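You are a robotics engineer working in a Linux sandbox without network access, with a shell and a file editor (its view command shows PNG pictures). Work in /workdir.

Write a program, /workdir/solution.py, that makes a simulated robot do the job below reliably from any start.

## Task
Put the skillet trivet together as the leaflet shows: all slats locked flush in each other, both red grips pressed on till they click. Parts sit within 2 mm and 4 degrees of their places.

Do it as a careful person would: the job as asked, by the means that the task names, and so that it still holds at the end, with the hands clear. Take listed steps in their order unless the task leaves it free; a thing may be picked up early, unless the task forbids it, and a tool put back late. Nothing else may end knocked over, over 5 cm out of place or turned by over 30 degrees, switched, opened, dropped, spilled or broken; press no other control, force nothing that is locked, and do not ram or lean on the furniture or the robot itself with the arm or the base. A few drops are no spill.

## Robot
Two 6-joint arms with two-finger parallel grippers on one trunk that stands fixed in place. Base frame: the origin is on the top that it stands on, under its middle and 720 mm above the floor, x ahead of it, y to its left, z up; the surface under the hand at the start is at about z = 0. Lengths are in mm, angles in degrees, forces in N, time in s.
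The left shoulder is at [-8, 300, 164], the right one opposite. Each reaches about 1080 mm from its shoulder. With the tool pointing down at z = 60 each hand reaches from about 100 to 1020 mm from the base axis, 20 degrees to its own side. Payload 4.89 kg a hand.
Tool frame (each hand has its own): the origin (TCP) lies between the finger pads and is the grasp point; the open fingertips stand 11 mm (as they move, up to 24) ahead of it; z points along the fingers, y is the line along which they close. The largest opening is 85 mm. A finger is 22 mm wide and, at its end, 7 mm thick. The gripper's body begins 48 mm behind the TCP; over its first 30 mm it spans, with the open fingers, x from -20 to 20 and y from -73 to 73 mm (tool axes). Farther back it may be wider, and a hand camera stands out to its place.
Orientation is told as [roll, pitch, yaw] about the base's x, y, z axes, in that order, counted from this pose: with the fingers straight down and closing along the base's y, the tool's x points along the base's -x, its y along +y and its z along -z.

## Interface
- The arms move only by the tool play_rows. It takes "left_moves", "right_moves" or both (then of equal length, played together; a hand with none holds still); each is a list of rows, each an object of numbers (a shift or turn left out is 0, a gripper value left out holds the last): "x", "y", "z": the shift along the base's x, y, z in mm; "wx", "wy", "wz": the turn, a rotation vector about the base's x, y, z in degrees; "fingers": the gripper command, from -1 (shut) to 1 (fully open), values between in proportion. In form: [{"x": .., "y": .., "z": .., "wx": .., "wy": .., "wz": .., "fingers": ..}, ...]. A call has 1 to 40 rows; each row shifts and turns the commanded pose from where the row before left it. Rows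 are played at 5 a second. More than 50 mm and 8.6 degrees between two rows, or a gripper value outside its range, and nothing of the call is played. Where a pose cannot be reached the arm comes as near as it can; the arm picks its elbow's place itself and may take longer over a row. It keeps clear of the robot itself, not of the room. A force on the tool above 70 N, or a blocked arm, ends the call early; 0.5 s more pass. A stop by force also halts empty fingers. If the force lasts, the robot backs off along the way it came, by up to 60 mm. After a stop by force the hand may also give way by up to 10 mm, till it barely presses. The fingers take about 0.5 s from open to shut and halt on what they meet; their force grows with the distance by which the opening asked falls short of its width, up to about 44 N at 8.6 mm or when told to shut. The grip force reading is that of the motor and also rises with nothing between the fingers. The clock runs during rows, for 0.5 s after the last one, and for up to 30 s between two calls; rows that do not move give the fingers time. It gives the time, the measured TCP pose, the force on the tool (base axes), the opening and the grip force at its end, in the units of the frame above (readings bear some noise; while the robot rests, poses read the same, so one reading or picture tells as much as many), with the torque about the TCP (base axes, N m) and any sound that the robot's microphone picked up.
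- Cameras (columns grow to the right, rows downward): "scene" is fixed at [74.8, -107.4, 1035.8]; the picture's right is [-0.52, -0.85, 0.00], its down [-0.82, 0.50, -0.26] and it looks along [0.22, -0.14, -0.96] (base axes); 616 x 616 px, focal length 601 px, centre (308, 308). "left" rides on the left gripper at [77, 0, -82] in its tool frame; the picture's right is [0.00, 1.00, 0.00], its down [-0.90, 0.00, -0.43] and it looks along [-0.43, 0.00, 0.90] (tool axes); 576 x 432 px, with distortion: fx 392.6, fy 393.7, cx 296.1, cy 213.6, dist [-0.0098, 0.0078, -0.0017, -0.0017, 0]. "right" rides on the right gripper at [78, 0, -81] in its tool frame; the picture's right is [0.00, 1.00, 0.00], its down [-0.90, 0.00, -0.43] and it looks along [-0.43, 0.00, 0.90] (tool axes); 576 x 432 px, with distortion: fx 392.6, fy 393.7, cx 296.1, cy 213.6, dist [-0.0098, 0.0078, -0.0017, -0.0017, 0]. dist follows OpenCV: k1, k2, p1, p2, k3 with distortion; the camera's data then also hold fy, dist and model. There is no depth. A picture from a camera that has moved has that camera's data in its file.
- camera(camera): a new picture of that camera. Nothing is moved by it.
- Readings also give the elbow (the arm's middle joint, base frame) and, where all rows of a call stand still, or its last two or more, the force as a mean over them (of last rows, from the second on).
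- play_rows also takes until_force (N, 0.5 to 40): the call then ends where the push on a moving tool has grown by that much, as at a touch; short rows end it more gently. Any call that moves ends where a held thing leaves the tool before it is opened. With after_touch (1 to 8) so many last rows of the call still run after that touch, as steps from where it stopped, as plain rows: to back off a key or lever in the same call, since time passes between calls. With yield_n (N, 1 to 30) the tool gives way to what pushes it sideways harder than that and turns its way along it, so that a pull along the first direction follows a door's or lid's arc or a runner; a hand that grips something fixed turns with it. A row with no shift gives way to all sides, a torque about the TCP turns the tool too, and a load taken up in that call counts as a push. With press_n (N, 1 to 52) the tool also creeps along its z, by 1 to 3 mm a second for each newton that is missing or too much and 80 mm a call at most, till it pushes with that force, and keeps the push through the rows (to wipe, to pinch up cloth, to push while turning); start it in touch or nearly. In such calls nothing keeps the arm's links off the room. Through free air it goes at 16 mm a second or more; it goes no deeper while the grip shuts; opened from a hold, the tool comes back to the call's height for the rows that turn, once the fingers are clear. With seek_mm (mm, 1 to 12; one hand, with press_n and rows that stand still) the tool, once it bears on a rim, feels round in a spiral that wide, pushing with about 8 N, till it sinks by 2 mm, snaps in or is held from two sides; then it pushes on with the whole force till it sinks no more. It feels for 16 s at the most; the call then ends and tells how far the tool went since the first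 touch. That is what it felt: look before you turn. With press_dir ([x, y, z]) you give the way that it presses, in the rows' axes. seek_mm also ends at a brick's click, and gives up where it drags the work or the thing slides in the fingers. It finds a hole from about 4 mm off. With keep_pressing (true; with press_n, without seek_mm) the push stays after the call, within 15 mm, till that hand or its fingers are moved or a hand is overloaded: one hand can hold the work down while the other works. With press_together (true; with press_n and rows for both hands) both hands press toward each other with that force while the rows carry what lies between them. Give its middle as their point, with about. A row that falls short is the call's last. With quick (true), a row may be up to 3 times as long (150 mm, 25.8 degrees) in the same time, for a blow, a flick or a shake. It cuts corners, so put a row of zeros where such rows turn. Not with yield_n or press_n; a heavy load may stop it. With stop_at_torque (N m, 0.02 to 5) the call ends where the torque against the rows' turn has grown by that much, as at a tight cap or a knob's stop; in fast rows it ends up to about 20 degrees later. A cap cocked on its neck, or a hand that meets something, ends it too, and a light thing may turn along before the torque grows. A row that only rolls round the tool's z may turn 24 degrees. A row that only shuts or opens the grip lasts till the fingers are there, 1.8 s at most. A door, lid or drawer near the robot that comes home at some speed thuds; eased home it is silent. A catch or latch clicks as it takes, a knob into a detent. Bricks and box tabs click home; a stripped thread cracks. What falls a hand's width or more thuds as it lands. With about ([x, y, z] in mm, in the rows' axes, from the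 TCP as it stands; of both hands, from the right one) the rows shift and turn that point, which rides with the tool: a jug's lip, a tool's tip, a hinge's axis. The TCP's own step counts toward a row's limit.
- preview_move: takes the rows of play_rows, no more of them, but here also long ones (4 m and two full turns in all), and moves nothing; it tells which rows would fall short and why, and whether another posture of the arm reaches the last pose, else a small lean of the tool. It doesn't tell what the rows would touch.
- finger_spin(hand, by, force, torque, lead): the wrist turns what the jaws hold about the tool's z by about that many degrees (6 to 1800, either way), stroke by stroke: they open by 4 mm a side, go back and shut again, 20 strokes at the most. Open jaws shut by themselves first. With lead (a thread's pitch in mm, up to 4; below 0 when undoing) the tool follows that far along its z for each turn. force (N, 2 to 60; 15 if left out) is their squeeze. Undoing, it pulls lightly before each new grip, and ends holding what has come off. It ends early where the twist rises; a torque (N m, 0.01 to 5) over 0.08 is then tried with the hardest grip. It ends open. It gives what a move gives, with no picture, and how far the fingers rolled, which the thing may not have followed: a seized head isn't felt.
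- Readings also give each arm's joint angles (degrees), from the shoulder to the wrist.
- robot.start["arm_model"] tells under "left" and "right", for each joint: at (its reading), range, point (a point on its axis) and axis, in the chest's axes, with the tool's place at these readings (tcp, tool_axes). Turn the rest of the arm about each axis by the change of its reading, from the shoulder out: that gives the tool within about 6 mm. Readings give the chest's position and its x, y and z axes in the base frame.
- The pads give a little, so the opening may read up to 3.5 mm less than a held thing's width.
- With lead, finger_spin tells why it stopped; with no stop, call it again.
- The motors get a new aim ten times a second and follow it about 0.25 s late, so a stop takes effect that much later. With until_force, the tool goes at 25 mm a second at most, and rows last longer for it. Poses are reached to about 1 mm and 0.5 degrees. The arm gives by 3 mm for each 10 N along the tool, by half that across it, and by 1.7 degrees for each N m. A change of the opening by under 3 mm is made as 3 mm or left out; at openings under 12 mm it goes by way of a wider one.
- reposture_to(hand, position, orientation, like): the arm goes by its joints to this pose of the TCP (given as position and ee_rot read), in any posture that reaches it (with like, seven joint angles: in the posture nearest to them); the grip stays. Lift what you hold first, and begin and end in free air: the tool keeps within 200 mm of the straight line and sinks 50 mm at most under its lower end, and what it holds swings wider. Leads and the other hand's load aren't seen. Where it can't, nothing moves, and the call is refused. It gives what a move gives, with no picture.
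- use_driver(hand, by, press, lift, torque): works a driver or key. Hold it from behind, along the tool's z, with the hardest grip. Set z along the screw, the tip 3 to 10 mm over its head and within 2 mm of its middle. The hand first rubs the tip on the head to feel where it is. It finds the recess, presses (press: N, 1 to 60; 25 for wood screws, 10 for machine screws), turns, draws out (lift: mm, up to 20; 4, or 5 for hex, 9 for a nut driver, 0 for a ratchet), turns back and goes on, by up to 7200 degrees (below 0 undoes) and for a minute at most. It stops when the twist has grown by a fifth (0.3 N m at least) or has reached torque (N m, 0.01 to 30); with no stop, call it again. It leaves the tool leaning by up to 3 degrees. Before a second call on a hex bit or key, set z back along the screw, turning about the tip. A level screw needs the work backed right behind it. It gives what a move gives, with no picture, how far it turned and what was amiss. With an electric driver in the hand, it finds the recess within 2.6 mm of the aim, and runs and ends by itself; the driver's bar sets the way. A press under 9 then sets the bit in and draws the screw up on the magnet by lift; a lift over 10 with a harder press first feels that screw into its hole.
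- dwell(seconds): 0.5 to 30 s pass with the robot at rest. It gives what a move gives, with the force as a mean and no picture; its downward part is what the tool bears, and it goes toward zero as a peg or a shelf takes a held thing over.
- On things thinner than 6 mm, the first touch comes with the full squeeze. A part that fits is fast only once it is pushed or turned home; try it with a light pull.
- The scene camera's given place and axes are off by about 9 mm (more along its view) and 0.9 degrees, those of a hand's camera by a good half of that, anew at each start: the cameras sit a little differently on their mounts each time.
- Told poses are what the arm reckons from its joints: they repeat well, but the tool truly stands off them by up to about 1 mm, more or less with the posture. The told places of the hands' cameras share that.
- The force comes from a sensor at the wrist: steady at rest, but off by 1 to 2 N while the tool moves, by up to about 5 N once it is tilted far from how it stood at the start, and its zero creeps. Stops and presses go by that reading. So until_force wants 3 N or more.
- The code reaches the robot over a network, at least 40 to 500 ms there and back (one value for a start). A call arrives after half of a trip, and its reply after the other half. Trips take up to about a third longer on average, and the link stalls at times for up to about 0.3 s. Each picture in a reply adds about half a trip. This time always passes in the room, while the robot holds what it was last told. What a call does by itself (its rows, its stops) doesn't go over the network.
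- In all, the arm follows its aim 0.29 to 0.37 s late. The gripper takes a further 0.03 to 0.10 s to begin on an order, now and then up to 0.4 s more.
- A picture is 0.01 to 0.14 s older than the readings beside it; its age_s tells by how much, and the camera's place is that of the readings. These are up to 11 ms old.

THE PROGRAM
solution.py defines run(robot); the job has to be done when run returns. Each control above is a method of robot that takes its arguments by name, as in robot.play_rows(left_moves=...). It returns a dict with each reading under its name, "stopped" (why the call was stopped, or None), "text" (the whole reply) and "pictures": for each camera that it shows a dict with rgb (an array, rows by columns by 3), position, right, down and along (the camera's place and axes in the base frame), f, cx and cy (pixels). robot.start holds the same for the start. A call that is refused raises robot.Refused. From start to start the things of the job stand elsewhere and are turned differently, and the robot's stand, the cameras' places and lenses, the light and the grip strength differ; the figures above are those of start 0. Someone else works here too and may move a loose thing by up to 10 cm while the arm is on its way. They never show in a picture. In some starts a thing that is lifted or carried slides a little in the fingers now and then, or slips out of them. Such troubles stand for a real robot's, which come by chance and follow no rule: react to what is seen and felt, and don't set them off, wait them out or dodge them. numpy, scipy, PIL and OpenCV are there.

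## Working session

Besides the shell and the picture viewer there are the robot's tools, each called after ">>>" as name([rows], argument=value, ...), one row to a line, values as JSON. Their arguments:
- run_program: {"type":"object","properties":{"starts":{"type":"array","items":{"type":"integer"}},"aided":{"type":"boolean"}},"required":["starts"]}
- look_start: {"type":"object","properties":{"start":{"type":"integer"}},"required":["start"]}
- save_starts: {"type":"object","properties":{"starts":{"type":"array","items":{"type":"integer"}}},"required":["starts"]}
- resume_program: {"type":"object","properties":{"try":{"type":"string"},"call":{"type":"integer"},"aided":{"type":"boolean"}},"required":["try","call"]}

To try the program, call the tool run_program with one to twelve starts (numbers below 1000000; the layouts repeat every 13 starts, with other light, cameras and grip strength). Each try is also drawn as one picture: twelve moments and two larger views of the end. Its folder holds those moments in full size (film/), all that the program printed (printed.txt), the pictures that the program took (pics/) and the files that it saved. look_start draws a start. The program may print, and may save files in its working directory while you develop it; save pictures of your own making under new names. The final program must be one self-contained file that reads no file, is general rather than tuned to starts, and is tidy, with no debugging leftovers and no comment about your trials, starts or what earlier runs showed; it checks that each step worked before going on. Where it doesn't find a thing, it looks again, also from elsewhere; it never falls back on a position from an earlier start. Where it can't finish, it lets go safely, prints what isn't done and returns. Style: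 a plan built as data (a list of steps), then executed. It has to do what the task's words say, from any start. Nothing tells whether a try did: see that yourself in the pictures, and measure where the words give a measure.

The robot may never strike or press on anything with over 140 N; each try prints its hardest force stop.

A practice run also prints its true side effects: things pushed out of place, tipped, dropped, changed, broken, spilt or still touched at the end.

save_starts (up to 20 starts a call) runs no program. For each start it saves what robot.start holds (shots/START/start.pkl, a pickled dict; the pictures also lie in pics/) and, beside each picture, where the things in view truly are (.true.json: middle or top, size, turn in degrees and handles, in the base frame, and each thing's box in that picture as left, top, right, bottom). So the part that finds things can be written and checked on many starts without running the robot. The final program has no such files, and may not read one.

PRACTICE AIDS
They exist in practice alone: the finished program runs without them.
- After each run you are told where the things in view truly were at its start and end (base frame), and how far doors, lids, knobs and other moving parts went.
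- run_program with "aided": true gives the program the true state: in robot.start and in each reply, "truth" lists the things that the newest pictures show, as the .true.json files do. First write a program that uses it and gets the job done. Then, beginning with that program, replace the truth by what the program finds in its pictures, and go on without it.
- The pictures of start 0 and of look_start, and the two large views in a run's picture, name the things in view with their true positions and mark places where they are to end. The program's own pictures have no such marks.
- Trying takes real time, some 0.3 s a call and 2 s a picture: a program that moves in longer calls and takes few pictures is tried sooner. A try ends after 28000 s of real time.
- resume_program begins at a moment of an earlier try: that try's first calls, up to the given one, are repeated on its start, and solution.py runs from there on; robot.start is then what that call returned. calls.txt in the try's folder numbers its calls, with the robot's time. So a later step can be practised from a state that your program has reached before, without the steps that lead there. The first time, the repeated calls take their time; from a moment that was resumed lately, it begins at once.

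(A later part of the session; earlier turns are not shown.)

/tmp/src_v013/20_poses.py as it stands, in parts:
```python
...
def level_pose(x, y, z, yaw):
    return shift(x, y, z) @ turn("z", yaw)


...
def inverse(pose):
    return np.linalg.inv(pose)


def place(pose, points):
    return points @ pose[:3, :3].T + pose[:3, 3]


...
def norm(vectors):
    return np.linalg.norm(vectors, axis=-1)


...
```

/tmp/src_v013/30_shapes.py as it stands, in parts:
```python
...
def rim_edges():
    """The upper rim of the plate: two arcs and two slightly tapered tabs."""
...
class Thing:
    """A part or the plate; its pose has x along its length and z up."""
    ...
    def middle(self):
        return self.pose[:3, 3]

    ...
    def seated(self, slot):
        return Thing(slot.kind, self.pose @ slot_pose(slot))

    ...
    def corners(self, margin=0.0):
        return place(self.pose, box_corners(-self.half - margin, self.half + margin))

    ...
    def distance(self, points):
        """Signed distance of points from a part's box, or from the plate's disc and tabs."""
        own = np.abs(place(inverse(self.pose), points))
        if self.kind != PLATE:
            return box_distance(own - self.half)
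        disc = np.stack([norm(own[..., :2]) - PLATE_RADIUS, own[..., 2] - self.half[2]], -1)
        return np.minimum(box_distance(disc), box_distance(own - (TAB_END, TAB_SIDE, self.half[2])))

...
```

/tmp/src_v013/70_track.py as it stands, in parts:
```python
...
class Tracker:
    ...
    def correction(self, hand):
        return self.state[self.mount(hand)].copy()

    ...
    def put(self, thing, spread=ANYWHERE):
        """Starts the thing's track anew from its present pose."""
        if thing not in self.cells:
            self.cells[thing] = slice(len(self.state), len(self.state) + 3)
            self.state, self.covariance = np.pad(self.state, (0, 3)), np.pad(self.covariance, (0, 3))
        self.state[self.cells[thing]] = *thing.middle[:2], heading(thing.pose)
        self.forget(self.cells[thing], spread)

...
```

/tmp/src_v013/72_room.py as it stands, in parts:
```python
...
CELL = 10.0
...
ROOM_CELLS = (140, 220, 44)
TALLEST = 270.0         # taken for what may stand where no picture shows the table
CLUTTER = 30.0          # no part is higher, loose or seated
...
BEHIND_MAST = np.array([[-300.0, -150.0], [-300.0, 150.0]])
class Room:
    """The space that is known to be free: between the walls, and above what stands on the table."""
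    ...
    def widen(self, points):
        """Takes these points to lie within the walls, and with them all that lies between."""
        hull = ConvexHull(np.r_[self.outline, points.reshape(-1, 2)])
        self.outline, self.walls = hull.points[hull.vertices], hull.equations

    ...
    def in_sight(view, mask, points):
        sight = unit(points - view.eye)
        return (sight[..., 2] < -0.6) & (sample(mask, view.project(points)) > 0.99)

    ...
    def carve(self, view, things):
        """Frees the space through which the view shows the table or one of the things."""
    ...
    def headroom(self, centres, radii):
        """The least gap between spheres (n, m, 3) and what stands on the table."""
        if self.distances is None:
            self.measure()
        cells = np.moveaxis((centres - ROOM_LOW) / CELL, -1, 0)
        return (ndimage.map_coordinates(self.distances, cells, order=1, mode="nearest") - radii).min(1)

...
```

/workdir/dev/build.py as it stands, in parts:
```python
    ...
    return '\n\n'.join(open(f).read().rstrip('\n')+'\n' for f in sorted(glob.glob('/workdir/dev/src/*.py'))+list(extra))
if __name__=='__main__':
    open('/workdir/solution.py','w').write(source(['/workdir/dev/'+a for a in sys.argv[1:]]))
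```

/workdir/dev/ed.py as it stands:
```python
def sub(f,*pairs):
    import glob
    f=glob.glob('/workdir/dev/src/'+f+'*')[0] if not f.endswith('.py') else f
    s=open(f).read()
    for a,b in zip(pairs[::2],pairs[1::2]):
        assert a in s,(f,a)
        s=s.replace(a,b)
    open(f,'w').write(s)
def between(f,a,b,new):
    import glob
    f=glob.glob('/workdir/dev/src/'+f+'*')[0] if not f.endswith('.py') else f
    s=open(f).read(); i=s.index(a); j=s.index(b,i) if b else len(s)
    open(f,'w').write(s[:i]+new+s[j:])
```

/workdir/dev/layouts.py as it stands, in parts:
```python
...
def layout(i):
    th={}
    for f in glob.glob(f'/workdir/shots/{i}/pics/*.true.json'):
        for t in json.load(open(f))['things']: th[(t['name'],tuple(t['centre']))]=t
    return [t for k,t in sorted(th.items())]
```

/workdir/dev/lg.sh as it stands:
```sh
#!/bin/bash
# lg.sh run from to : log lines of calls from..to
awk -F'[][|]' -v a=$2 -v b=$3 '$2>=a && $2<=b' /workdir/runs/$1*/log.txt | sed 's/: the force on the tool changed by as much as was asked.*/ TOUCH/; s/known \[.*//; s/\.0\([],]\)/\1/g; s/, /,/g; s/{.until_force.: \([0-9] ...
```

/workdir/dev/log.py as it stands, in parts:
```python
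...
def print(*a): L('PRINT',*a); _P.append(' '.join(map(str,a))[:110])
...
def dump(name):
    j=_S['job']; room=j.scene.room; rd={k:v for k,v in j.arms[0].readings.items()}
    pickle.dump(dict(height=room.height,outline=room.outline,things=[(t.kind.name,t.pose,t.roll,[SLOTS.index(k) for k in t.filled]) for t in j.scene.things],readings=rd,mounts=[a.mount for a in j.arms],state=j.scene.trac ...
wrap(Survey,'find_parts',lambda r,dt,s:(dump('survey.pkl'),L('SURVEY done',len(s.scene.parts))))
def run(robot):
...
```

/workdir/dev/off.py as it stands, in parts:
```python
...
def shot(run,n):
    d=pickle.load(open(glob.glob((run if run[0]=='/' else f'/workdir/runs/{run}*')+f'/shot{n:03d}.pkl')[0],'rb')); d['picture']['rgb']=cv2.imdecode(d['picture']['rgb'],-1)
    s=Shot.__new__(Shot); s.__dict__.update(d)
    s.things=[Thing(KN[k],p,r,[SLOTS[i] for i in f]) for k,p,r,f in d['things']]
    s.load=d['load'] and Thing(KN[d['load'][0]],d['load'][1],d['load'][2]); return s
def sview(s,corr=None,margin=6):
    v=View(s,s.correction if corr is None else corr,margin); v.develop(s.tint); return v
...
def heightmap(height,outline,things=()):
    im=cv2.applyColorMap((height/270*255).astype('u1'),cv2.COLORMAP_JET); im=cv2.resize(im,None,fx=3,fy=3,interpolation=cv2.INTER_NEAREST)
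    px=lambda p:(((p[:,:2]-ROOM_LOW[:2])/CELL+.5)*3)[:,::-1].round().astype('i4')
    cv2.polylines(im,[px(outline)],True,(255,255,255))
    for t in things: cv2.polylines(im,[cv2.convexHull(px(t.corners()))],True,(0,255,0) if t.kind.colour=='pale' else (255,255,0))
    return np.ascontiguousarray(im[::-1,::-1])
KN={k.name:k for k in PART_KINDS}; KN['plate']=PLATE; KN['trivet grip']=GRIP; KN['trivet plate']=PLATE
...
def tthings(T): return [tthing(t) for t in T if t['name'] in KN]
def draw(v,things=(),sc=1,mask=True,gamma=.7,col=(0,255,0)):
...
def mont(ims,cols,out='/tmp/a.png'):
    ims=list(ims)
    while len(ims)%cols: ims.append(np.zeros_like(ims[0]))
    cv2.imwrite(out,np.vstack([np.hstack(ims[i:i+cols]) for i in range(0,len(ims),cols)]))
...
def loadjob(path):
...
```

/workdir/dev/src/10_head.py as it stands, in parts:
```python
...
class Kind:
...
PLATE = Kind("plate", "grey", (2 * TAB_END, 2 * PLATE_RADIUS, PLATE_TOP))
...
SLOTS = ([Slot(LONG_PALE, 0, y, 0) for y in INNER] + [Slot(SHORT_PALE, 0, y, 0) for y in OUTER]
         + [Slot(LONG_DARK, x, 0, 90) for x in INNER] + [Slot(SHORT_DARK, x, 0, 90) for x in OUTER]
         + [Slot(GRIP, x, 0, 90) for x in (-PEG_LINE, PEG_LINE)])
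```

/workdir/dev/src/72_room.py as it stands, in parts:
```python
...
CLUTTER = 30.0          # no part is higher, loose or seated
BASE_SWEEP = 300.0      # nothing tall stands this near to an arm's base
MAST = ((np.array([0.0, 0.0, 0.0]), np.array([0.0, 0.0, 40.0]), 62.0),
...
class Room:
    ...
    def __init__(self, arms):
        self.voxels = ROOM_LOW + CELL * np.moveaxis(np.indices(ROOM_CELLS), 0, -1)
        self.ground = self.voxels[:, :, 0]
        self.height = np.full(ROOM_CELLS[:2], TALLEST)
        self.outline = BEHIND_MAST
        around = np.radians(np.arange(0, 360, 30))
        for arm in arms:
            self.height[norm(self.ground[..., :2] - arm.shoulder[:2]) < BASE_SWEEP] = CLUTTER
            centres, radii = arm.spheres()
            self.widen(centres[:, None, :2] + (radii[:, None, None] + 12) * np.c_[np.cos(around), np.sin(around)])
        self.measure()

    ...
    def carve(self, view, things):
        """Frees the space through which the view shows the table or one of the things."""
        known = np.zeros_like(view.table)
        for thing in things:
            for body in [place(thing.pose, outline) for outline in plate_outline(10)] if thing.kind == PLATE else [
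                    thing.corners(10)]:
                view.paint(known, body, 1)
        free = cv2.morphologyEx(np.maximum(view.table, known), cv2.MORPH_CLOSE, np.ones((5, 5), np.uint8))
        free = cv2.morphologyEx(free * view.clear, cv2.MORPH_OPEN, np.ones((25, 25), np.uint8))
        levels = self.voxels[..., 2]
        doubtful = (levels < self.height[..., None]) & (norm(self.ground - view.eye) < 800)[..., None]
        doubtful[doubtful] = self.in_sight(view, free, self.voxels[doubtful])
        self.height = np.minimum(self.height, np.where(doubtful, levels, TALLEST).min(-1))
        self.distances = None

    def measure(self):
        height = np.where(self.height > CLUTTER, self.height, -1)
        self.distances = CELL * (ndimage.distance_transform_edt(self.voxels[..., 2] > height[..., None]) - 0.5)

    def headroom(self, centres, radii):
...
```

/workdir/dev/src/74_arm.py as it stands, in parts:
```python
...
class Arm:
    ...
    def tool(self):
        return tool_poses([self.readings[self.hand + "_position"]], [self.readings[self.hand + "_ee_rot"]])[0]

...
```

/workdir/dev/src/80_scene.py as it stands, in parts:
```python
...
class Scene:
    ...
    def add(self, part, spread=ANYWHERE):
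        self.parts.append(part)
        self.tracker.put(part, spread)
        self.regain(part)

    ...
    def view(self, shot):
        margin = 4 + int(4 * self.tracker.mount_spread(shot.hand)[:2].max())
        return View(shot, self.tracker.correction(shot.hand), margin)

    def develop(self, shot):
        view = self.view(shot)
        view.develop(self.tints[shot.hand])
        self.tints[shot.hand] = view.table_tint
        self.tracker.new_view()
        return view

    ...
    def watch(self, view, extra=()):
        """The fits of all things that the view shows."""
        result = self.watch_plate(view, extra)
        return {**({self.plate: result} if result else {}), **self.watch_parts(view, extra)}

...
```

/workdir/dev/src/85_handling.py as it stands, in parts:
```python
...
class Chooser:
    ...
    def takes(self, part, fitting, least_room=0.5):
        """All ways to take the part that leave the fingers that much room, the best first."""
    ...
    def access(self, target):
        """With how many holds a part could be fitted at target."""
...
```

```bash
cd /workdir; cat > /tmp/l1.py <<'E'
exec(open('/workdir/dev/off.py').read())
for i in range(13):
    T=layout(i)
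    lf=[t for t in T if t['name'] not in KN]
    th=tthings(T); pl=[t for t in th if t.kind==PLATE][0]
    for l in lf:
        c=np.array(l['centre'])
        print(i,l['name'],l['centre'],l.get('size'),l['yaw'],'plate',pl.middle[:2].round(), 'min x gap of parts', end=' ')
        L=level_pose(*c,l['yaw'])
        g=[]
        for t in th:
            p=place(inverse(L),t.corners()); 
            box=Thing(Kind('l','x',tuple(l['size'])),L)
            pts=place(t.pose,np.linspace(-1,1,30)[:,None]*t.half*(1,0,0)) if t.kind!=PLATE else place(t.pose,rim_edges().points)
            g.append((box.distance(pts).min(),t.kind.name))
        print([(round(a),b) for a,b in sorted(g)[:3]])
E
OMP_NUM_THREADS=1 python3 /tmp/l1.py; cat dev/layouts.py | head -30
```

```text
0 leaflet [614.0, -273.0, 133.0] [420.0, 193.0, 265.0] -92.0 plate [ 311. -295.] min x gap of parts [(44, 'plate'), (60, 'red grip'), (69, 'red grip')]
1 pillar [427.0, 170.0, 75.0] [18.0, 18.0, 125.0] -90.0 plate [ 303. -297.] min x gap of parts [(49, 'short dark slat'), (86, 'long dark slat'), (127, 'red grip')]
2 leaflet [608.0, -103.0, 133.0] [420.0, 193.0, 265.0] -95.0 plate [ 332. -107.] min x gap of parts [(48, 'plate'), (74, 'long dark slat'), (95, 'red grip')]
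3 leaflet [575.0, -268.0, 133.0] [420.0, 193.0, 265.0] -91.0 plate [ 317. -310.] min x gap of parts [(31, 'plate'), (50, 'red grip'), (64, 'long pale slat')]
3 pillar [427.0, 170.0, 75.0] [18.0, 18.0, 125.0] -90.0 plate [ 317. -310.] min x gap of parts [(116, 'long pale slat'), (159, 'long pale slat'), (201, 'long dark slat')]
4 leaflet [559.0, -6.0, 133.0] [420.0, 193.0, 265.0] -90.0 plate [267. -60.] min x gap of parts [(52, 'red grip'), (66, 'plate'), (69, 'red grip')]
5 leaflet [615.0, -274.0, 133.0] [420.0, 193.0, 265.0] -93.0 plate [ 346. -309.] min x gap of parts [(40, 'plate'), (72, 'red grip'), (111, 'red grip')]
5 pillar [427.0, 170.0, 75.0] [18.0, 18.0, 125.0] -90.0 plate [ 346. -309.] min x gap of parts [(58, 'long dark slat'), (71, 'long pale slat'), (74, 'red grip')]
5 spindle [427.0, 230.0, 58.0] [28.0, 28.0, 92.0] -90.0 plate [ 346. -309.] min x gap of parts [(106, 'long dark slat'), (115, 'red grip'), (126, 'long pale slat')]
6 leaflet [613.0, -248.0, 133.0] [420.0, 193.0, 265.0] -90.0 plate [ 317. -310.] min x gap of parts [(30, 'red grip'), (32, 'red grip'), (70, 'plate')]
7 leaflet [604.0, -94.0, 133.0] [420.0, 193.0, 265.0] -95.0 plate [ 312. -115.] min x gap of parts [(63, 'plate'), (69, 'red grip'), (78, 'long dark slat')]
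7 pillar [427.0, 370.0, 75.0] [18.0, 18.0, 125.0] -90.0 plate [ 312. -115.] min x gap of parts [(71, 'long pale slat'), (85, 'long dark slat'), (102, 'long pale slat')]
8 pillar [427.0, 170.0, 75.0] [18.0, 18.0, 125.0] -90.0 plate [ 287. -320.] min x gap of parts [(125, 'long dark slat'), (137, 'long pale slat'), (161, 'long pale slat')]
9 pillar [377.0, 120.0, 75.0] [18.0, 18.0, 125.0] -90.0 plate [ 271. -359.] min x gap of parts [(116, 'long pale slat'), (129, 'short dark slat'), (183, 'red grip')]
10 leaflet [603.0, -60.0, 133.0] [420.0, 193.0, 265.0] -90.0 plate [ 342. -112.] min x gap of parts [(35, 'plate'), (40, 'short dark slat'), (51, 'long dark slat')]
11 leaflet [585.0, -87.0, 133.0] [420.0, 193.0, 265.0] -90.0 plate [ 333. -120.] min x gap of parts [(26, 'plate'), (39, 'red grip'), (59, 'long dark slat')]
12 leaflet [617.0, -47.0, 133.0] [420.0, 193.0, 265.0] -94.0 plate [ 327. -109.] min x gap of parts [(49, 'long pale slat'), (54, 'red grip'), (58, 'plate')]
import json,glob
def layout(i):
    th={}
    for f in glob.glob(f'/workdir/shots/{i}/pics/*.true.json'):
        for t in json.load(open(f))['things']: th[(t['name'],tuple(t['centre']))]=t
    return [t for k,t in sorted(th.items())]
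```

```bash
cd /workdir; cat > /tmp/l2.py <<'E'
exec(open('/workdir/dev/off.py').read())
ims=[]
for r in (13,14,15,16,17,18,19,20):
    S=pickle.load(open(f'/workdir/runs/019_start{r}/end.pkl','rb'))
    T=layout(r%13); l=[t for t in T if t['name'] not in KN][0]
    box=Thing(Kind('l','pale',tuple(l['size'])),level_pose(*l['centre'],l['yaw']))
    im=heightmap(S['height'],S['outline'],[box]+[t for t in tthings(T)])
    ims.append(im[0:330,100:560])
mont(ims,3)
E
OMP_NUM_THREADS=1 python3 /tmp/l2.py
```

```text
(no output)
```

View /tmp/a.png

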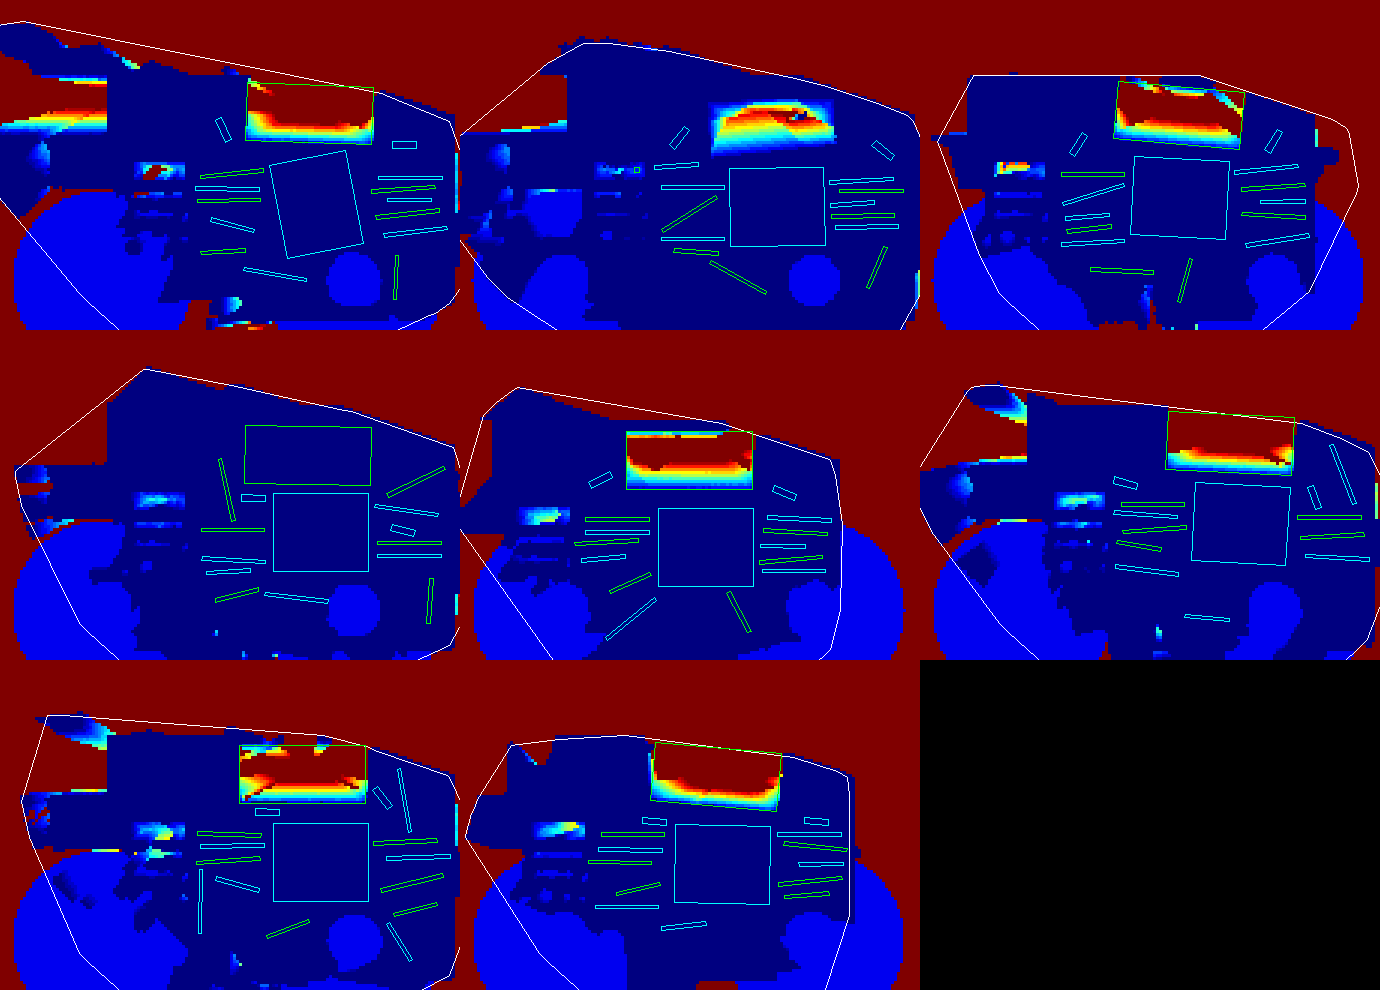

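```bash
cd /workdir; W=150 dev/lg.sh 019_start14 0 60 | grep -v "park \|route\|^\[[0-9|]*\]   [lr] " | head -70; python3 - <<'E'
import pickle,glob
for r in (14,):
    for f in sorted(glob.glob(f'/workdir/runs/019_start{r}/shot*.pkl'))[:14]:
        d=pickle.load(open(f,'rb'))
        print(f[-11:],[(t['name'],t['centre'],t['size'],t['yaw']) for t in d['truth'] or [] if 'slat' not in t['name'] and 'trivet' not in t['name']])
E
```

```text
[0|0] STEP find the plate
[2|2] SHOT 0 left [383.7,-61.3,338.8,0,-0.1,0]
[3|2] SHOT 1 right [205.2,-785.9,340,0,0,0]
[3|2]    plate 0.38 1.00 p(304.8,-290.1,4.0)@-89.0 err[2.8,6.9,-0] 
[3|2]    plate None 
[3|2] STEP look at the room on the left
[6|7] SHOT 2 left [509.3,225,340.5,-0.1,24.2,-99.8]
[9|15] SHOT 3 left [575.1,297.5,340.4,0,0,101.1]
[9|15] STEP look at the room on the right
[12|19] SHOT 4 right [187.8,-685.7,339.4,0,-0.1,-59.8]
[12|19] STEP calibrate the left camera
[17|30] SHOT 5 left [278.6,-231.8,340.5,0,11.8,-86.8]
[17|30]    plate 0.71 1.00 p(305.4,-296.3,4.0)@-88.7 err[3.4,0.7,0.3] 
[20|35] SHOT 6 left [366.5,-341.1,340.5,0.1,12,150.5]
[20|35]    plate 0.92 1.00 p(303.2,-296.9,4.0)@-89.2 err[1.2,0.1,-0.2] 
[23|39] SHOT 7 left [351.2,-221.8,340.2,0.1,11.9,-147.6]
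[23|39]    plate 0.93 1.00 p(303.2,-296.9,4.0)@-89.1 err[1.2,0.1,-0.1] 
[28|49] SHOT 8 left [381,-306.5,340.1,0.3,24.2,57.6]
[28|49]    plate 0.82 1.00 p(303,-297,4.0)@-89.2 err[1,0,-0.2] 
[33|55] SHOT 9 left [349.7,-394.3,340.1,0,12.1,106.3]
[33|55]    plate 0.87 1.00 p(303,-297.1,4.0)@-89.3 err[1,-0.1,-0.3] 
[33|55] STEP calibrate the right camera
[38|63] SHOT 10 right [320,-294.3,340.4,-0.4,23.8,-12.5]
[38|63]    plate 0.96 1.00 p(302.9,-297.1,4.0)@-89.3 err[0.9,-0.1,-0.3] 
[41|69] SHOT 11 right [415.6,-415.1,340.4,0,0.1,131.4]
[41|69]    plate 1.00 1.00 p(302.9,-297.1,4.0)@-89.3 err[0.9,-0.1,-0.3] 
[44|77] SHOT 12 right [322.4,-160.5,340.1,0.1,0.1,-96.5]
[44|77]    plate 1.00 1.00 p(302.8,-297.1,4.0)@-89.3 err[0.8,-0.1,-0.3] 
[47|83] SHOT 13 right [372.2,-229.9,340.7,0,24.5,67.5]
[47|83]    plate 1.00 1.00 p(302.8,-297,4.0)@-89.3 err[0.8,-0,-0.3] 
[47|83] STEP look behind the plate
[50|89] SHOT 14 right [565.1,-236.9,339.3,0,11.6,162.5]
[50|89] STEP find the parts
[50|89]    plate 0.38 1.00 p(302.8,-297,4.0)@-89.3 err[0.8,0,-0.3] 
[50|89]    + lds(369.9,-15.5,11.0)@89.9 err[0.9,0.5,-0.1]
[50|89]    + sds(441,37.7,11.0)@-86.6 err[1,-0.3,0.4]
[50|89]    + rg(534,27.5,10.0)@-40.1 err[0,0.5,-0.1]
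[50|89]    parts 3 of 3 hints 4 0.4s
[50|89]    plate None 
[50|89]    + lds(236.8,-596.2,11.0)@-89.6 err[0.8,0.8,-0.6]
[50|89]    + lps(274.4,-583.4,11.0)@-88.8 err[1.4,-0.4,0.2]
[50|89]    parts 2 of 5 hints 7 0.4s
[50|89]    plate None 
[50|89]    parts 3 of 5 hints 3 0.1s
[50|89]    plate None 
[50|89]    parts 0 of 5 hints 5 0.1s
[50|89]    plate None 
[50|89]    + lps(357.4,-611.8,11.0)@90.2 err[1.4,0.2,0.2]
[50|89]    parts 3 of 6 hints 4 0.3s
[50|89]    plate 0.83 1.00 p(302.8,-297,4.0)@-89.3 err[0.8,-0,-0.3] 
[50|89]    + lps(68.3,-167,11.0)@60.8 err[1.3,-0,-0.2]
[50|89]    parts 5 of 7 hints 6 0.2s
[50|89]    plate 0.99 1.00 p(302.9,-297.1,4.0)@-89.2 err[0.9,-0.1,-0.2] 
[50|89]    parts 4 of 7 hints 6 0.2s
[50|89]    plate 0.96 1.00 p(302.9,-297.1,4.0)@-89.2 err[0.9,-0.1,-0.2] 
[50|89]    + lps(281.4,-6.7,11.0)@-57.9 err[0.4,-0.7,0.1]
[50|89]    parts 4 of 8 hints 4 0.4s
[50|89]    plate 0.84 1.00 p(302.9,-297.1,4.0)@-89.2 err[0.9,-0.1,-0.2] 
[50|89]    parts 3 of 8 hints 6 0.2s
[50|89]    plate 0.88 1.00 p(302.9,-297.1,4.0)@-89.2 err[0.9,-0.1,-0.2] 
[50|89]    parts 4 of 8 hints 3 0.2s
[50|89]    plate 0.97 1.00 p(302.9,-297.1,4.0)@-89.2 err[0.9,-0.1,-0.2] 
[50|89]    parts 5 of 8 hints 7 0.2s
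[50|89]    plate 1.00 1.00 p(302.9,-297.1,4.0)@-89.2 err[0.9,-0.1,-0.2] 
[50|89]    parts 5 of 8 hints 7 0.2s
[50|89]    plate 1.00 1.00 p(302.8,-297.1,4.0)@-89.2 err[0.8,-0.1,-0.2] 
[50|89]    parts 5 of 8 hints 9 0.4s
[50|89]    plate 1.00 1.00 p(302.8,-297.1,4.0)@-89.2 err[0.8,-0.1,-0.2] 
[50|89]    parts 3 of 8 hints 2 0.2s
[50|89]    plate 0.54 1.00 p(302.8,-297.1,4.0)@-89.2 err[0.8,-0.1,-0.2] 
shot000.pkl [('pillar', [427.0, 170.0, 75.0], [18.0, 18.0, 125.0], -90.0)]
shot001.pkl [('pillar', [427.0, 170.0, 75.0], [18.0, 18.0, 125.0], -90.0)]
shot002.pkl [('pillar', [427.0, 170.0, 75.0], [18.0, 18.0, 125.0], -90.0)]
shot003.pkl [('pillar', [427.0, 290.0, 75.0], [18.0, 18.0, 125.0], -90.0)]
shot004.pkl [('pillar', [427.0, 290.0, 75.0], [18.0, 18.0, 125.0], -90.0)]
shot005.pkl [('leaflet', [565.0, -278.0, 133.0], [420.0, 193.0, 265.0], -89.0)]
shot006.pkl [('leaflet', [565.0, -278.0, 133.0], [420.0, 193.0, 265.0], -89.0)]
shot007.pkl [('leaflet', [565.0, -278.0, 133.0], [420.0, 193.0, 265.0], -89.0)]
shot008.pkl [('leaflet', [565.0, -278.0, 133.0], [420.0, 193.0, 265.0], -89.0)]
shot009.pkl [('leaflet', [565.0, -278.0, 133.0], [420.0, 193.0, 265.0], -89.0)]
shot010.pkl [('leaflet', [565.0, -278.0, 133.0], [420.0, 193.0, 265.0], -89.0), ('pillar', [427.0, 170.0, 75.0], [18.0, 18.0, 125.0], -90.0)]
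shot011.pkl [('leaflet', [565.0, -278.0, 133.0], [420.0, 193.0, 265.0], -89.0), ('pillar', [427.0, 170.0, 75.0], [18.0, 18.0, 125.0], -90.0)]
shot012.pkl [('pillar', [427.0, 170.0, 75.0], [18.0, 18.0, 125.0], -90.0)]
shot013.pkl [('leaflet', [565.0, -278.0, 133.0], [420.0, 193.0, 265.0], -89.0), ('pillar', [427.0, 170.0, 75.0], [18.0, 18.0, 125.0], -90.0)]
```

```bash
cd /workdir; cat > /tmp/l3.py <<'E'
exec(open('/workdir/dev/off.py').read())
ims=[]
for n in (10,14,13,2,0,8):
    s=shot('019_start14',n); v=sview(s,shot('019_start14',20).correction if s.hand==shot('019_start14',20).hand else None)
    im=draw(v,mask=False)
    cs,_=cv2.findContours((v.table>.5).astype('u1'),cv2.RETR_LIST,cv2.CHAIN_APPROX_NONE); cv2.drawContours(im,cs,-1,(0,255,0))
    ims.append(im)
mont(ims,3)
E
OMP_NUM_THREADS=1 python3 /tmp/l3.py
```

```text
(no output)
```

View /tmp/a.png

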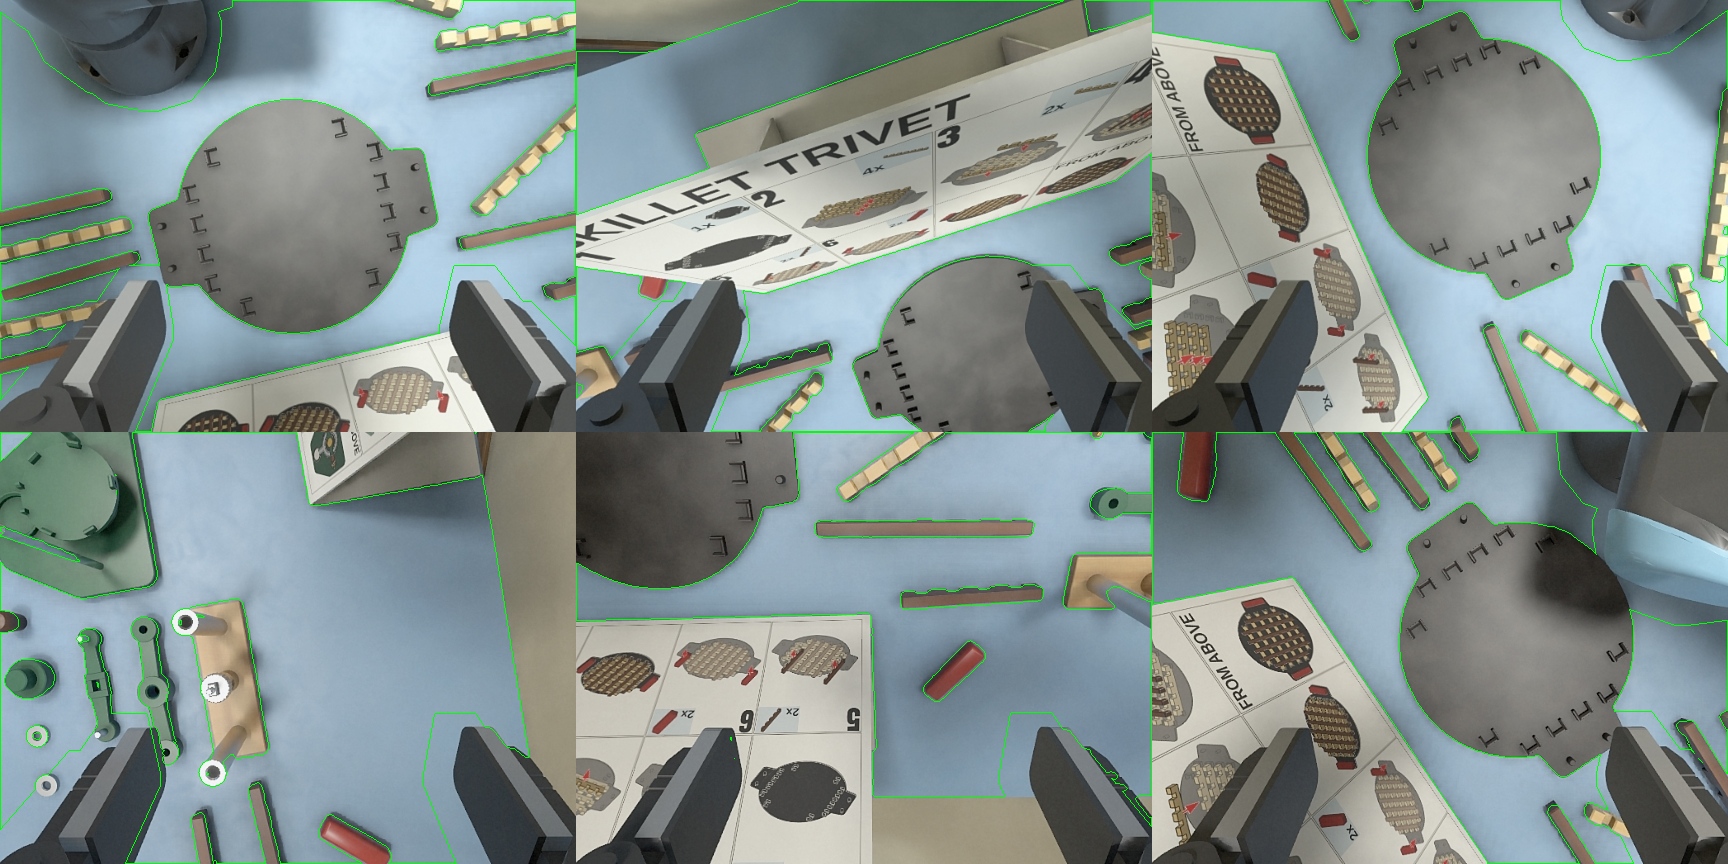

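```bash
cd /workdir; cat dev/src/70_track.py | sed -n 1,100p; python3 - <<'E'
import pickle,glob
seen={}
for f in sorted(glob.glob('/workdir/runs/019_start*/shot0[0-2]*.pkl')):
    d=pickle.load(open(f,'rb')); r=f.split('/')[-2][9:]
    for t in d['truth'] or []:
        if 'slat' not in t['name'] and 'trivet' not in t['name'] : seen.setdefault((t['name'],tuple(t['size'])),set()).add((r,tuple(t['centre'])))
for k,v in seen.items(): print(k,len(v),sorted(v)[:5])
E
```

```text
# ---------------------------------------------------------------- where things are, and how the cameras sit

HANDS = ("left", "right")
MOUNT_SPREAD = np.array([6.0, 6.0, 8.0, 0.9, 0.9, 0.9])       # of a camera on its mount
POSTURE_SPREAD = np.array([0.35, 0.35, 0.35, 0.07, 0.07, 0.07])   # of the hand, anew in each posture
MODEL_SPREAD = np.array([0.15, 0.15, 0.3, 0.05, 0.05, 0.06])      # of a fit beyond its own noise
ANYWHERE = (100.0, 100.0, 30.0)
SURPRISE = 45.0


class Tracker:
    """A Kalman filter over both cameras' mounts, the error of the newest view, and (x, y, yaw) of each thing."""

    VIEW = slice(12, 18)

    def __init__(self):
        self.state = np.zeros(18)
        self.covariance = np.diag(np.r_[MOUNT_SPREAD, MOUNT_SPREAD, POSTURE_SPREAD] ** 2)
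        self.cells = {}

    @staticmethod
    def mount(hand):
        return slice(6 * HANDS.index(hand), 6 * HANDS.index(hand) + 6)

    def correction(self, hand):
        return self.state[self.mount(hand)].copy()

    def mount_spread(self, hand):
        return np.sqrt(np.diag(self.covariance)[self.mount(hand)])

    def forget(self, cells, spread):
        self.covariance[cells, :] = 0
        self.covariance[:, cells] = 0
        self.covariance[cells, cells] = np.diag(np.square(spread))

    def new_view(self):
        self.state[self.VIEW] = 0
        self.forget(self.VIEW, POSTURE_SPREAD)

    def put(self, thing, spread=ANYWHERE):
        """Starts the thing's track anew from its present pose."""
        if thing not in self.cells:
            self.cells[thing] = slice(len(self.state), len(self.state) + 3)
            self.state, self.covariance = np.pad(self.state, (0, 3)), np.pad(self.covariance, (0, 3))
        self.state[self.cells[thing]] = *thing.middle[:2], heading(thing.pose)
        self.forget(self.cells[thing], spread)

    def drop(self, thing):
        self.cells.pop(thing, None)

    @staticmethod
    def pose_for(thing, cells):
        x, y, yaw = cells
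        return level_pose(x, y, thing.middle[2], yaw - heading(thing.pose)) @ shift(*-thing.middle) @ thing.pose

    def expected(self, view, thing, seen_pose):
        """The twist from seen_pose to where the view should show the thing, and its slopes by the state."""
        flip = turn("z", 180 if abs(wrapped(heading(seen_pose) - heading(thing.pose))) > 90 else 0)
        front = inverse(seen_pose) @ view.pose
        mount, cells = self.mount(view.hand), self.cells[thing]

        def twist(values):
            camera = view.told @ twist_pose(values[:6])
            return pose_twist(front @ inverse(camera) @ self.pose_for(thing, values[6:]) @ flip)

        values = np.r_[self.state[mount] + self.state[self.VIEW], self.state[cells]]
        now = twist(values)
        local = np.array([twist(values + 0.01 * axis) - now for axis in np.eye(9)]).T / 0.01
        slopes = np.zeros((6, len(self.state)))
        slopes[:, mount], slopes[:, self.VIEW], slopes[:, cells] = local[:, :6], local[:, :6], local[:, 6:]
        return now, slopes

    def predict(self, view, thing):
        """The thing as the view should show it, and the standard error of that."""
        twist, slopes = self.expected(view, thing, thing.pose)
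        spread = np.sqrt(np.diag(slopes @ self.covariance @ slopes.T) + MODEL_SPREAD ** 2)
        return thing.at(thing.pose @ twist_pose(twist)), spread

    def innovation(self, view, thing, result):
        twist, slopes = self.expected(view, thing, result.thing.pose)
        rows, model = result.rows @ slopes, result.rows * MODEL_SPREAD
        return result.misfit - result.rows @ twist, rows, rows @ self.covariance @ rows.T + model @ model.T + np.eye(6)

    def surprise(self, view, thing, result):
        misfit, _, covariance = self.innovation(view, thing, result)
        return misfit @ np.linalg.solve(covariance, misfit)

    def update(self, view, thing, result):
        """Takes a fit in; a thing that isn't where it should be counts as moved."""
        if self.surprise(view, thing, result) > SURPRISE:
            self.put(thing)
            if self.surprise(view, thing, result) > SURPRISE:
                return
        misfit, rows, covariance = self.innovation(view, thing, result)
        gain = np.linalg.solve(covariance, rows @ self.covariance).T
        self.state += gain @ misfit
        self.covariance -= gain @ covariance @ gain.T
        self.covariance = (self.covariance + self.covariance.T) / 2
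        for other, cells in self.cells.items():
            other.pose = self.pose_for(other, self.state[cells])
('pillar', (18.0, 18.0, 125.0)) 20 [('13', (427.0, 170.0, 75.0)), ('14', (427.0, 170.0, 75.0)), ('14', (427.0, 290.0, 75.0)), ('15', (427.0, 370.0, 75.0)), ('16', (427.0, 170.0, 75.0))]
('leaflet', (420.0, 193.0, 265.0)) 13 [('13', (613.0, -273.0, 133.0)), ('13', (646.0, 615.0, 133.0)), ('14', (565.0, -278.0, 133.0)), ('15', (608.0, -103.0, 133.0)), ('16', (574.0, -268.0, 133.0))]
('spindle', (28.0, 28.0, 92.0)) 7 [('13', (427.0, 230.0, 58.0)), ('14', (427.0, 230.0, 58.0)), ('15', (427.0, 430.0, 58.0)), ('16', (427.0, 230.0, 58.0)), ('18', (427.0, 230.0, 58.0))]
('wing nut', (40.0, 18.0, 20.0)) 9 [('13', (272.0, 143.0, 10.0)), ('14', (272.0, 143.0, 10.0)), ('15', (272.0, 343.0, 10.0)), ('16', (272.0, 143.0, 10.0)), ('18', (272.0, 143.0, 10.0))]
('peg board', (170.0, 56.0, 42.0)) 1 [('14', (427.0, 230.0, 21.0))]
('thick washer', (22.0, 22.0, 6.0)) 5 [('14', (202.0, 148.0, 3.0)), ('14', (202.0, 205.0, 3.0)), ('21', (202.0, 148.0, 3.0)), ('22', (152.0, 98.0, 3.0)), ('25', (202.0, 348.0, 3.0))]
('crosshead', (162.0, 33.0, 24.0)) 1 [('14', (347.0, 233.0, 12.0))]
```

```bash
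cd /workdir; cat > dev/carve_test.py <<'E'
exec(open('/workdir/dev/off.py').read())
import re,os
def prep(r):
    run=f'019_start{r}'; cache=f'/tmp/carve{r}.pkl'
    if os.path.exists(cache): return pickle.load(open(cache,'rb'))
    log=open(f'/workdir/runs/{run}/log.txt').read(); n=len(re.findall('SHOT',log[:log.index('SURVEY done')]))
    j=loadjob(f'/workdir/runs/{run}/survey.pkl'); S=pickle.load(open(f'/workdir/runs/{run}/survey.pkl','rb'))
    j.scene.tracker.state[:12]=S['state']; j.scene.tracker.covariance[:12,:12]*=0.01
    for t in j.scene.things: j.scene.tracker.put(t,(1,1,.5))
    out=[];T={}
    N=len(glob.glob(f'/workdir/runs/{run}/shot*.pkl'))
    for k in range(N):
        s=shot(run,k)
        if k<n+10:
            for t in s.truth or []:
                if t['name'] in('leaflet','pillar','spindle'): T.setdefault((t['name'],round(t['centre'][1]/50)),t)
        if k>=n: 
            if s.tool[2,3]<250 or r==16: continue
            j.scene.parts=[t for t in s.things if t.kind!=PLATE]
            for t in s.things:
                if t.kind==PLATE: j.plate.pose=t.pose; j.plate.filled[:]=t.filled; j.scene.tracker.put(j.plate,(1,1,.5))
                else: j.scene.tracker.put(t,(1,1,.5))
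        if k>=n and len(out)>60: break
        j.scene.tints[s.hand]=s.tint
        v=j.scene.develop(s); th=[(t.kind.name,t.pose,t.roll) for t,res in j.scene.watch(v).items() if res.support>.85]
        out.append((k,k<n,j.scene.tracker.correction(s.hand),th))
    pickle.dump((out,list(T.values())),open(cache,'wb')); return out,list(T.values())
def surf(t):
    if t['name']=='leaflet':
        L=level_pose(*t['centre'][:2],0,t['yaw']+90); u,w=np.meshgrid(np.linspace(0,1,31),np.linspace(-210,210,43))
        return place(L,np.c_[-96.5+133.5*u.ravel(),w.ravel(),265*u.ravel()])
    top=t['centre'][2]+t['size'][2]/2
    return np.array([[*t['centre'][:2],z] for z in np.linspace(45,top,10)])
def replay(r,later=False,show=False):
    out,T=prep(r); j=loadjob(f'/workdir/runs/019_start{r}/survey.pkl'); outline=j.scene.room.outline
    room=Room(j.arms); room.widen(outline); j.scene.room=j.planner.room=j.survey.room=room
    for k,first,corr,th in out:
        if first or later:
            v=sview(shot(f'019_start{r}',k),corr,5); room.carve(v,[Thing(KN[a],b,c) for a,b,c in th])
    res=[]
    for t in T:
        if t['centre'][1]>500: continue
        p=surf(t); p=p[p[:,2]>45]; d=room.headroom(p[:,None],np.zeros(1)); d=d[0] if d.ndim>1 else d
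        res.append(f"{t['name'][:4]} {d.max():.0f}"+(f"@{(p[d.argmax()]-(*t['centre'][:2],0)).round().astype(int).tolist()}" if t['name']=='leaflet' else ''))
    return j,T,res
if __name__=='__main__':
    ims=[]
    for r in map(int,sys.argv[1].split()):
        j,T,res=replay(r,len(sys.argv)>2)
        n=[len(j.chooser.takes(p,True)) for p in j.scene.parts]; a=[j.chooser.access(j.plate.seated(s)) for s in SLOTS]
        print(r,res,'takes',sorted(n)[:4],sum(n),'access',sorted(a)[:3],sum(a),flush=True)
        room=j.scene.room
        ims.append(heightmap(getattr(room,'solid',room.height),room.outline,[Thing(Kind('l','pale',tuple(l['size'])),level_pose(*l['centre'],l['yaw'])) for l in T]+j.scene.things)[40:300,150:560])
    pickle.dump(ims,open(f'/tmp/ims{sys.argv[1].split()[0]}.pkl','wb'))
E
cat > dev/carve.sh <<'E'
export OMP_NUM_THREADS=1
(python3 /workdir/dev/carve_test.py "13 14 15 16 17 18" $1 > /tmp/c1.out 2>&1 & python3 /workdir/dev/carve_test.py "19 20 21 22 23 25" $1 > /tmp/c2.out 2>&1; wait); cat /tmp/c1.out /tmp/c2.out
python3 -c "
exec(open('/workdir/dev/off.py').read())
mont(pickle.load(open('/tmp/ims13.pkl','rb'))+pickle.load(open('/tmp/ims19.pkl','rb')),4)"
E
chmod +x dev/carve.sh; time dev/carve.sh
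```

```text
13 ['pill 16', 'leaf 16@[-14, 211, 150]', 'spin -5'] takes [0, 3, 9, 14] 289 access [np.int64(3), np.int64(19), np.int64(21)] 382
14 ['pill 22', 'pill 23', 'leaf 5@[16, 210, 230]', 'spin -5'] takes [2, 4, 6, 10] 209 access [np.int64(19), np.int64(20), np.int64(20)] 383
15 ['leaf 12@[14, -212, 256]', 'pill 28', 'spin -2'] takes [0, 4, 8, 10] 224 access [np.int64(21), np.int64(24), np.int64(27)] 459
16 ['pill 43', 'leaf 19@[-22, 210, 141]', 'pill 34', 'spin -2'] takes [0, 7, 11, 12] 291 access [np.int64(19), np.int64(20), np.int64(20)] 394
17 ['leaf 9@[-34, 210, 124]', 'pill 6'] takes [6, 9, 12, 13] 228 access [np.int64(20), np.int64(23), np.int64(28)] 469
18 ['pill 19', 'leaf 4@[-59, 213, 53]', 'spin -4', 'pill 29'] takes [0, 2, 5, 10] 298 access [np.int64(20), np.int64(23), np.int64(24)] 441
19 ['pill 17', 'spin -1', 'leaf 15@[-65, -210, 62]', 'pill 50'] takes [0, 0, 3, 4] 220 access [np.int64(19), np.int64(20), np.int64(21)] 401
20 ['leaf 4@[-7, 211, 141]', 'pill 8'] takes [3, 5, 7, 8] 228 access [np.int64(21), np.int64(24), np.int64(25)] 445
21 ['pill 40', 'pill 8', 'leaf 16@[-30, -210, 132]'] takes [1, 2, 3, 5] 235 access [0, np.int64(19), np.int64(20)] 335
22 ['pill 25', 'pill 21', 'leaf 8@[11, -210, 221]', 'spin 2'] takes [2, 2, 2, 3] 231 access [np.int64(8), np.int64(8), np.int64(12)] 275
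23 ['leaf 15@[37, 210, 265]', 'pill 19', 'pill 40'] takes [0, 0, 4, 12] 243 access [np.int64(25), np.int64(32), np.int64(34)] 506
25 ['leaf 9@[-6, 211, 150]', 'pill 14', 'pill 6'] takes [5, 7, 7, 9] 273 access [np.int64(22), np.int64(23), np.int64(25)] 452
real	1m16.490s
user	2m18.803s
sys	0m1.793s
```

```bash
cd /workdir; rm -rf /tmp/src_v019; cp -r dev/src /tmp/src_v019
python3 - <<'E'
exec(open('/workdir/dev/ed.py').read())
sub('72',"""        self.outline = BEHIND_MAST
""","""        self.seen_through = np.zeros(ROOM_CELLS, bool)
        self.outline = BEHIND_MAST
""",
"""        free = cv2.morphologyEx(np.maximum(view.table, known), cv2.MORPH_CLOSE, np.ones((5, 5), np.uint8))
        free = cv2.morphologyEx(free * view.clear, cv2.MORPH_OPEN, np.ones((25, 25), np.uint8))
        levels = self.voxels[..., 2]
        doubtful = (levels < self.height[..., None]) & (norm(self.ground - view.eye) < 800)[..., None]
        doubtful[doubtful] = self.in_sight(view, free, self.voxels[doubtful])
        self.height = np.minimum(self.height, np.where(doubtful, levels, TALLEST).min(-1))
        self.distances = None
""","""        plain = ndimage.gaussian_gradient_magnitude(view.light, 1.0) < PLAIN
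        free = cv2.morphologyEx(np.maximum(view.table * plain, known), cv2.MORPH_CLOSE, np.ones((CL, CL), np.uint8))
        free = cv2.morphologyEx(free * view.clear, cv2.MORPH_OPEN, np.ones((OP, OP), np.uint8))
        levels = self.voxels[..., 2]
        doubtful = (levels <= ndimage.maximum_filter(self.height, 2 * OVERHANG + 1)[..., None]) & ~self.seen_through
        doubtful &= (norm(self.ground - view.eye) < 800)[..., None]
        self.seen_through[doubtful] = self.in_sight(view, free, self.voxels[doubtful])
        self.height = np.minimum(self.height, np.where(self.seen_through, levels, TALLEST).min(-1))
        self.distances = None
""",
"""        height = np.where(self.height > CLUTTER, self.height, -1)
        self.distances = CELL * (ndimage.distance_transform_edt(self.voxels[..., 2] > height[..., None]) - 0.5)
""","""        solid = self.voxels[..., 2] <= np.where(self.height > CLUTTER, self.height, -1)[..., None]
        beside = ndimage.generate_binary_structure(2, 1)[..., None]
        solid = ndimage.binary_dilation(solid, beside, OVERHANG, ~self.seen_through)
        self.solid = (solid * self.voxels[..., 2]).max(-1)
        self.distances = CELL * (ndimage.distance_transform_edt(~solid) - 0.5)
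""",
"BASE_SWEEP =","import os\nPLAIN, OVERHANG, CL, OP = eval(os.environ.get('RM', '1, 3, 5, 25'))\nBASE_SWEEP =")
E
time RM="1,3,5,25" dev/carve.sh | sed 's/np.int64//g'
```

```text
13 ['pill 9', 'leaf 14@[-14, 211, 150]', 'spin -5'] takes [0, 3, 9, 10] 244 access [(3), (19), (21)] 382
14 ['pill 12', 'pill 23', 'leaf 4@[7, 210, 212]', 'spin -5'] takes [0, 1, 3, 4] 149 access [(17), (17), (17)] 359
15 ['leaf 4@[-11, 212, 133]', 'pill 8', 'spin -2'] takes [0, 1, 4, 6] 195 access [(21), (24), (27)] 459
16 ['pill 19', 'leaf 4@[-44, 211, 97]', 'pill 34', 'spin -2'] takes [0, 3, 4, 7] 241 access [(19), (20), (20)] 394
17 ['leaf 9@[-34, 210, 124]', 'pill 2'] takes [1, 9, 9, 10] 210 access [(20), (23), (28)] 468
18 ['pill 14', 'leaf 4@[-59, 213, 53]', 'spin -4', 'pill 29'] takes [0, 0, 1, 3] 261 access [(20), (22), (23)] 437
19 ['pill 11', 'spin -2', 'leaf 15@[-65, -210, 62]', 'pill 31'] takes [0, 0, 1, 4] 196 access [(19), (19), (20)] 385
20 ['leaf 4@[-7, 211, 141]', 'pill 7'] takes [1, 3, 7, 8] 220 access [(21), (24), (25)] 445
21 ['pill 35', 'pill 5', 'leaf 13@[-34, -210, 124]'] takes [0, 0, 1, 3] 185 access [0, (18), (19)] 319
22 ['pill 13', 'pill 8', 'leaf 6@[2, -210, 203]', 'spin -5'] takes [0, 0, 2, 3] 214 access [(7), (8), (12)] 261
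23 ['leaf 11@[10, -210, 212]', 'pill 19', 'pill 18'] takes [0, 0, 4, 10] 224 access [(25), (32), (34)] 506
25 ['leaf 9@[-6, 211, 150]', 'pill 13', 'pill 6'] takes [1, 3, 4, 5] 247 access [(22), (23), (25)] 452
real	0m21.227s
user	0m39.235s
sys	0m1.373s
```

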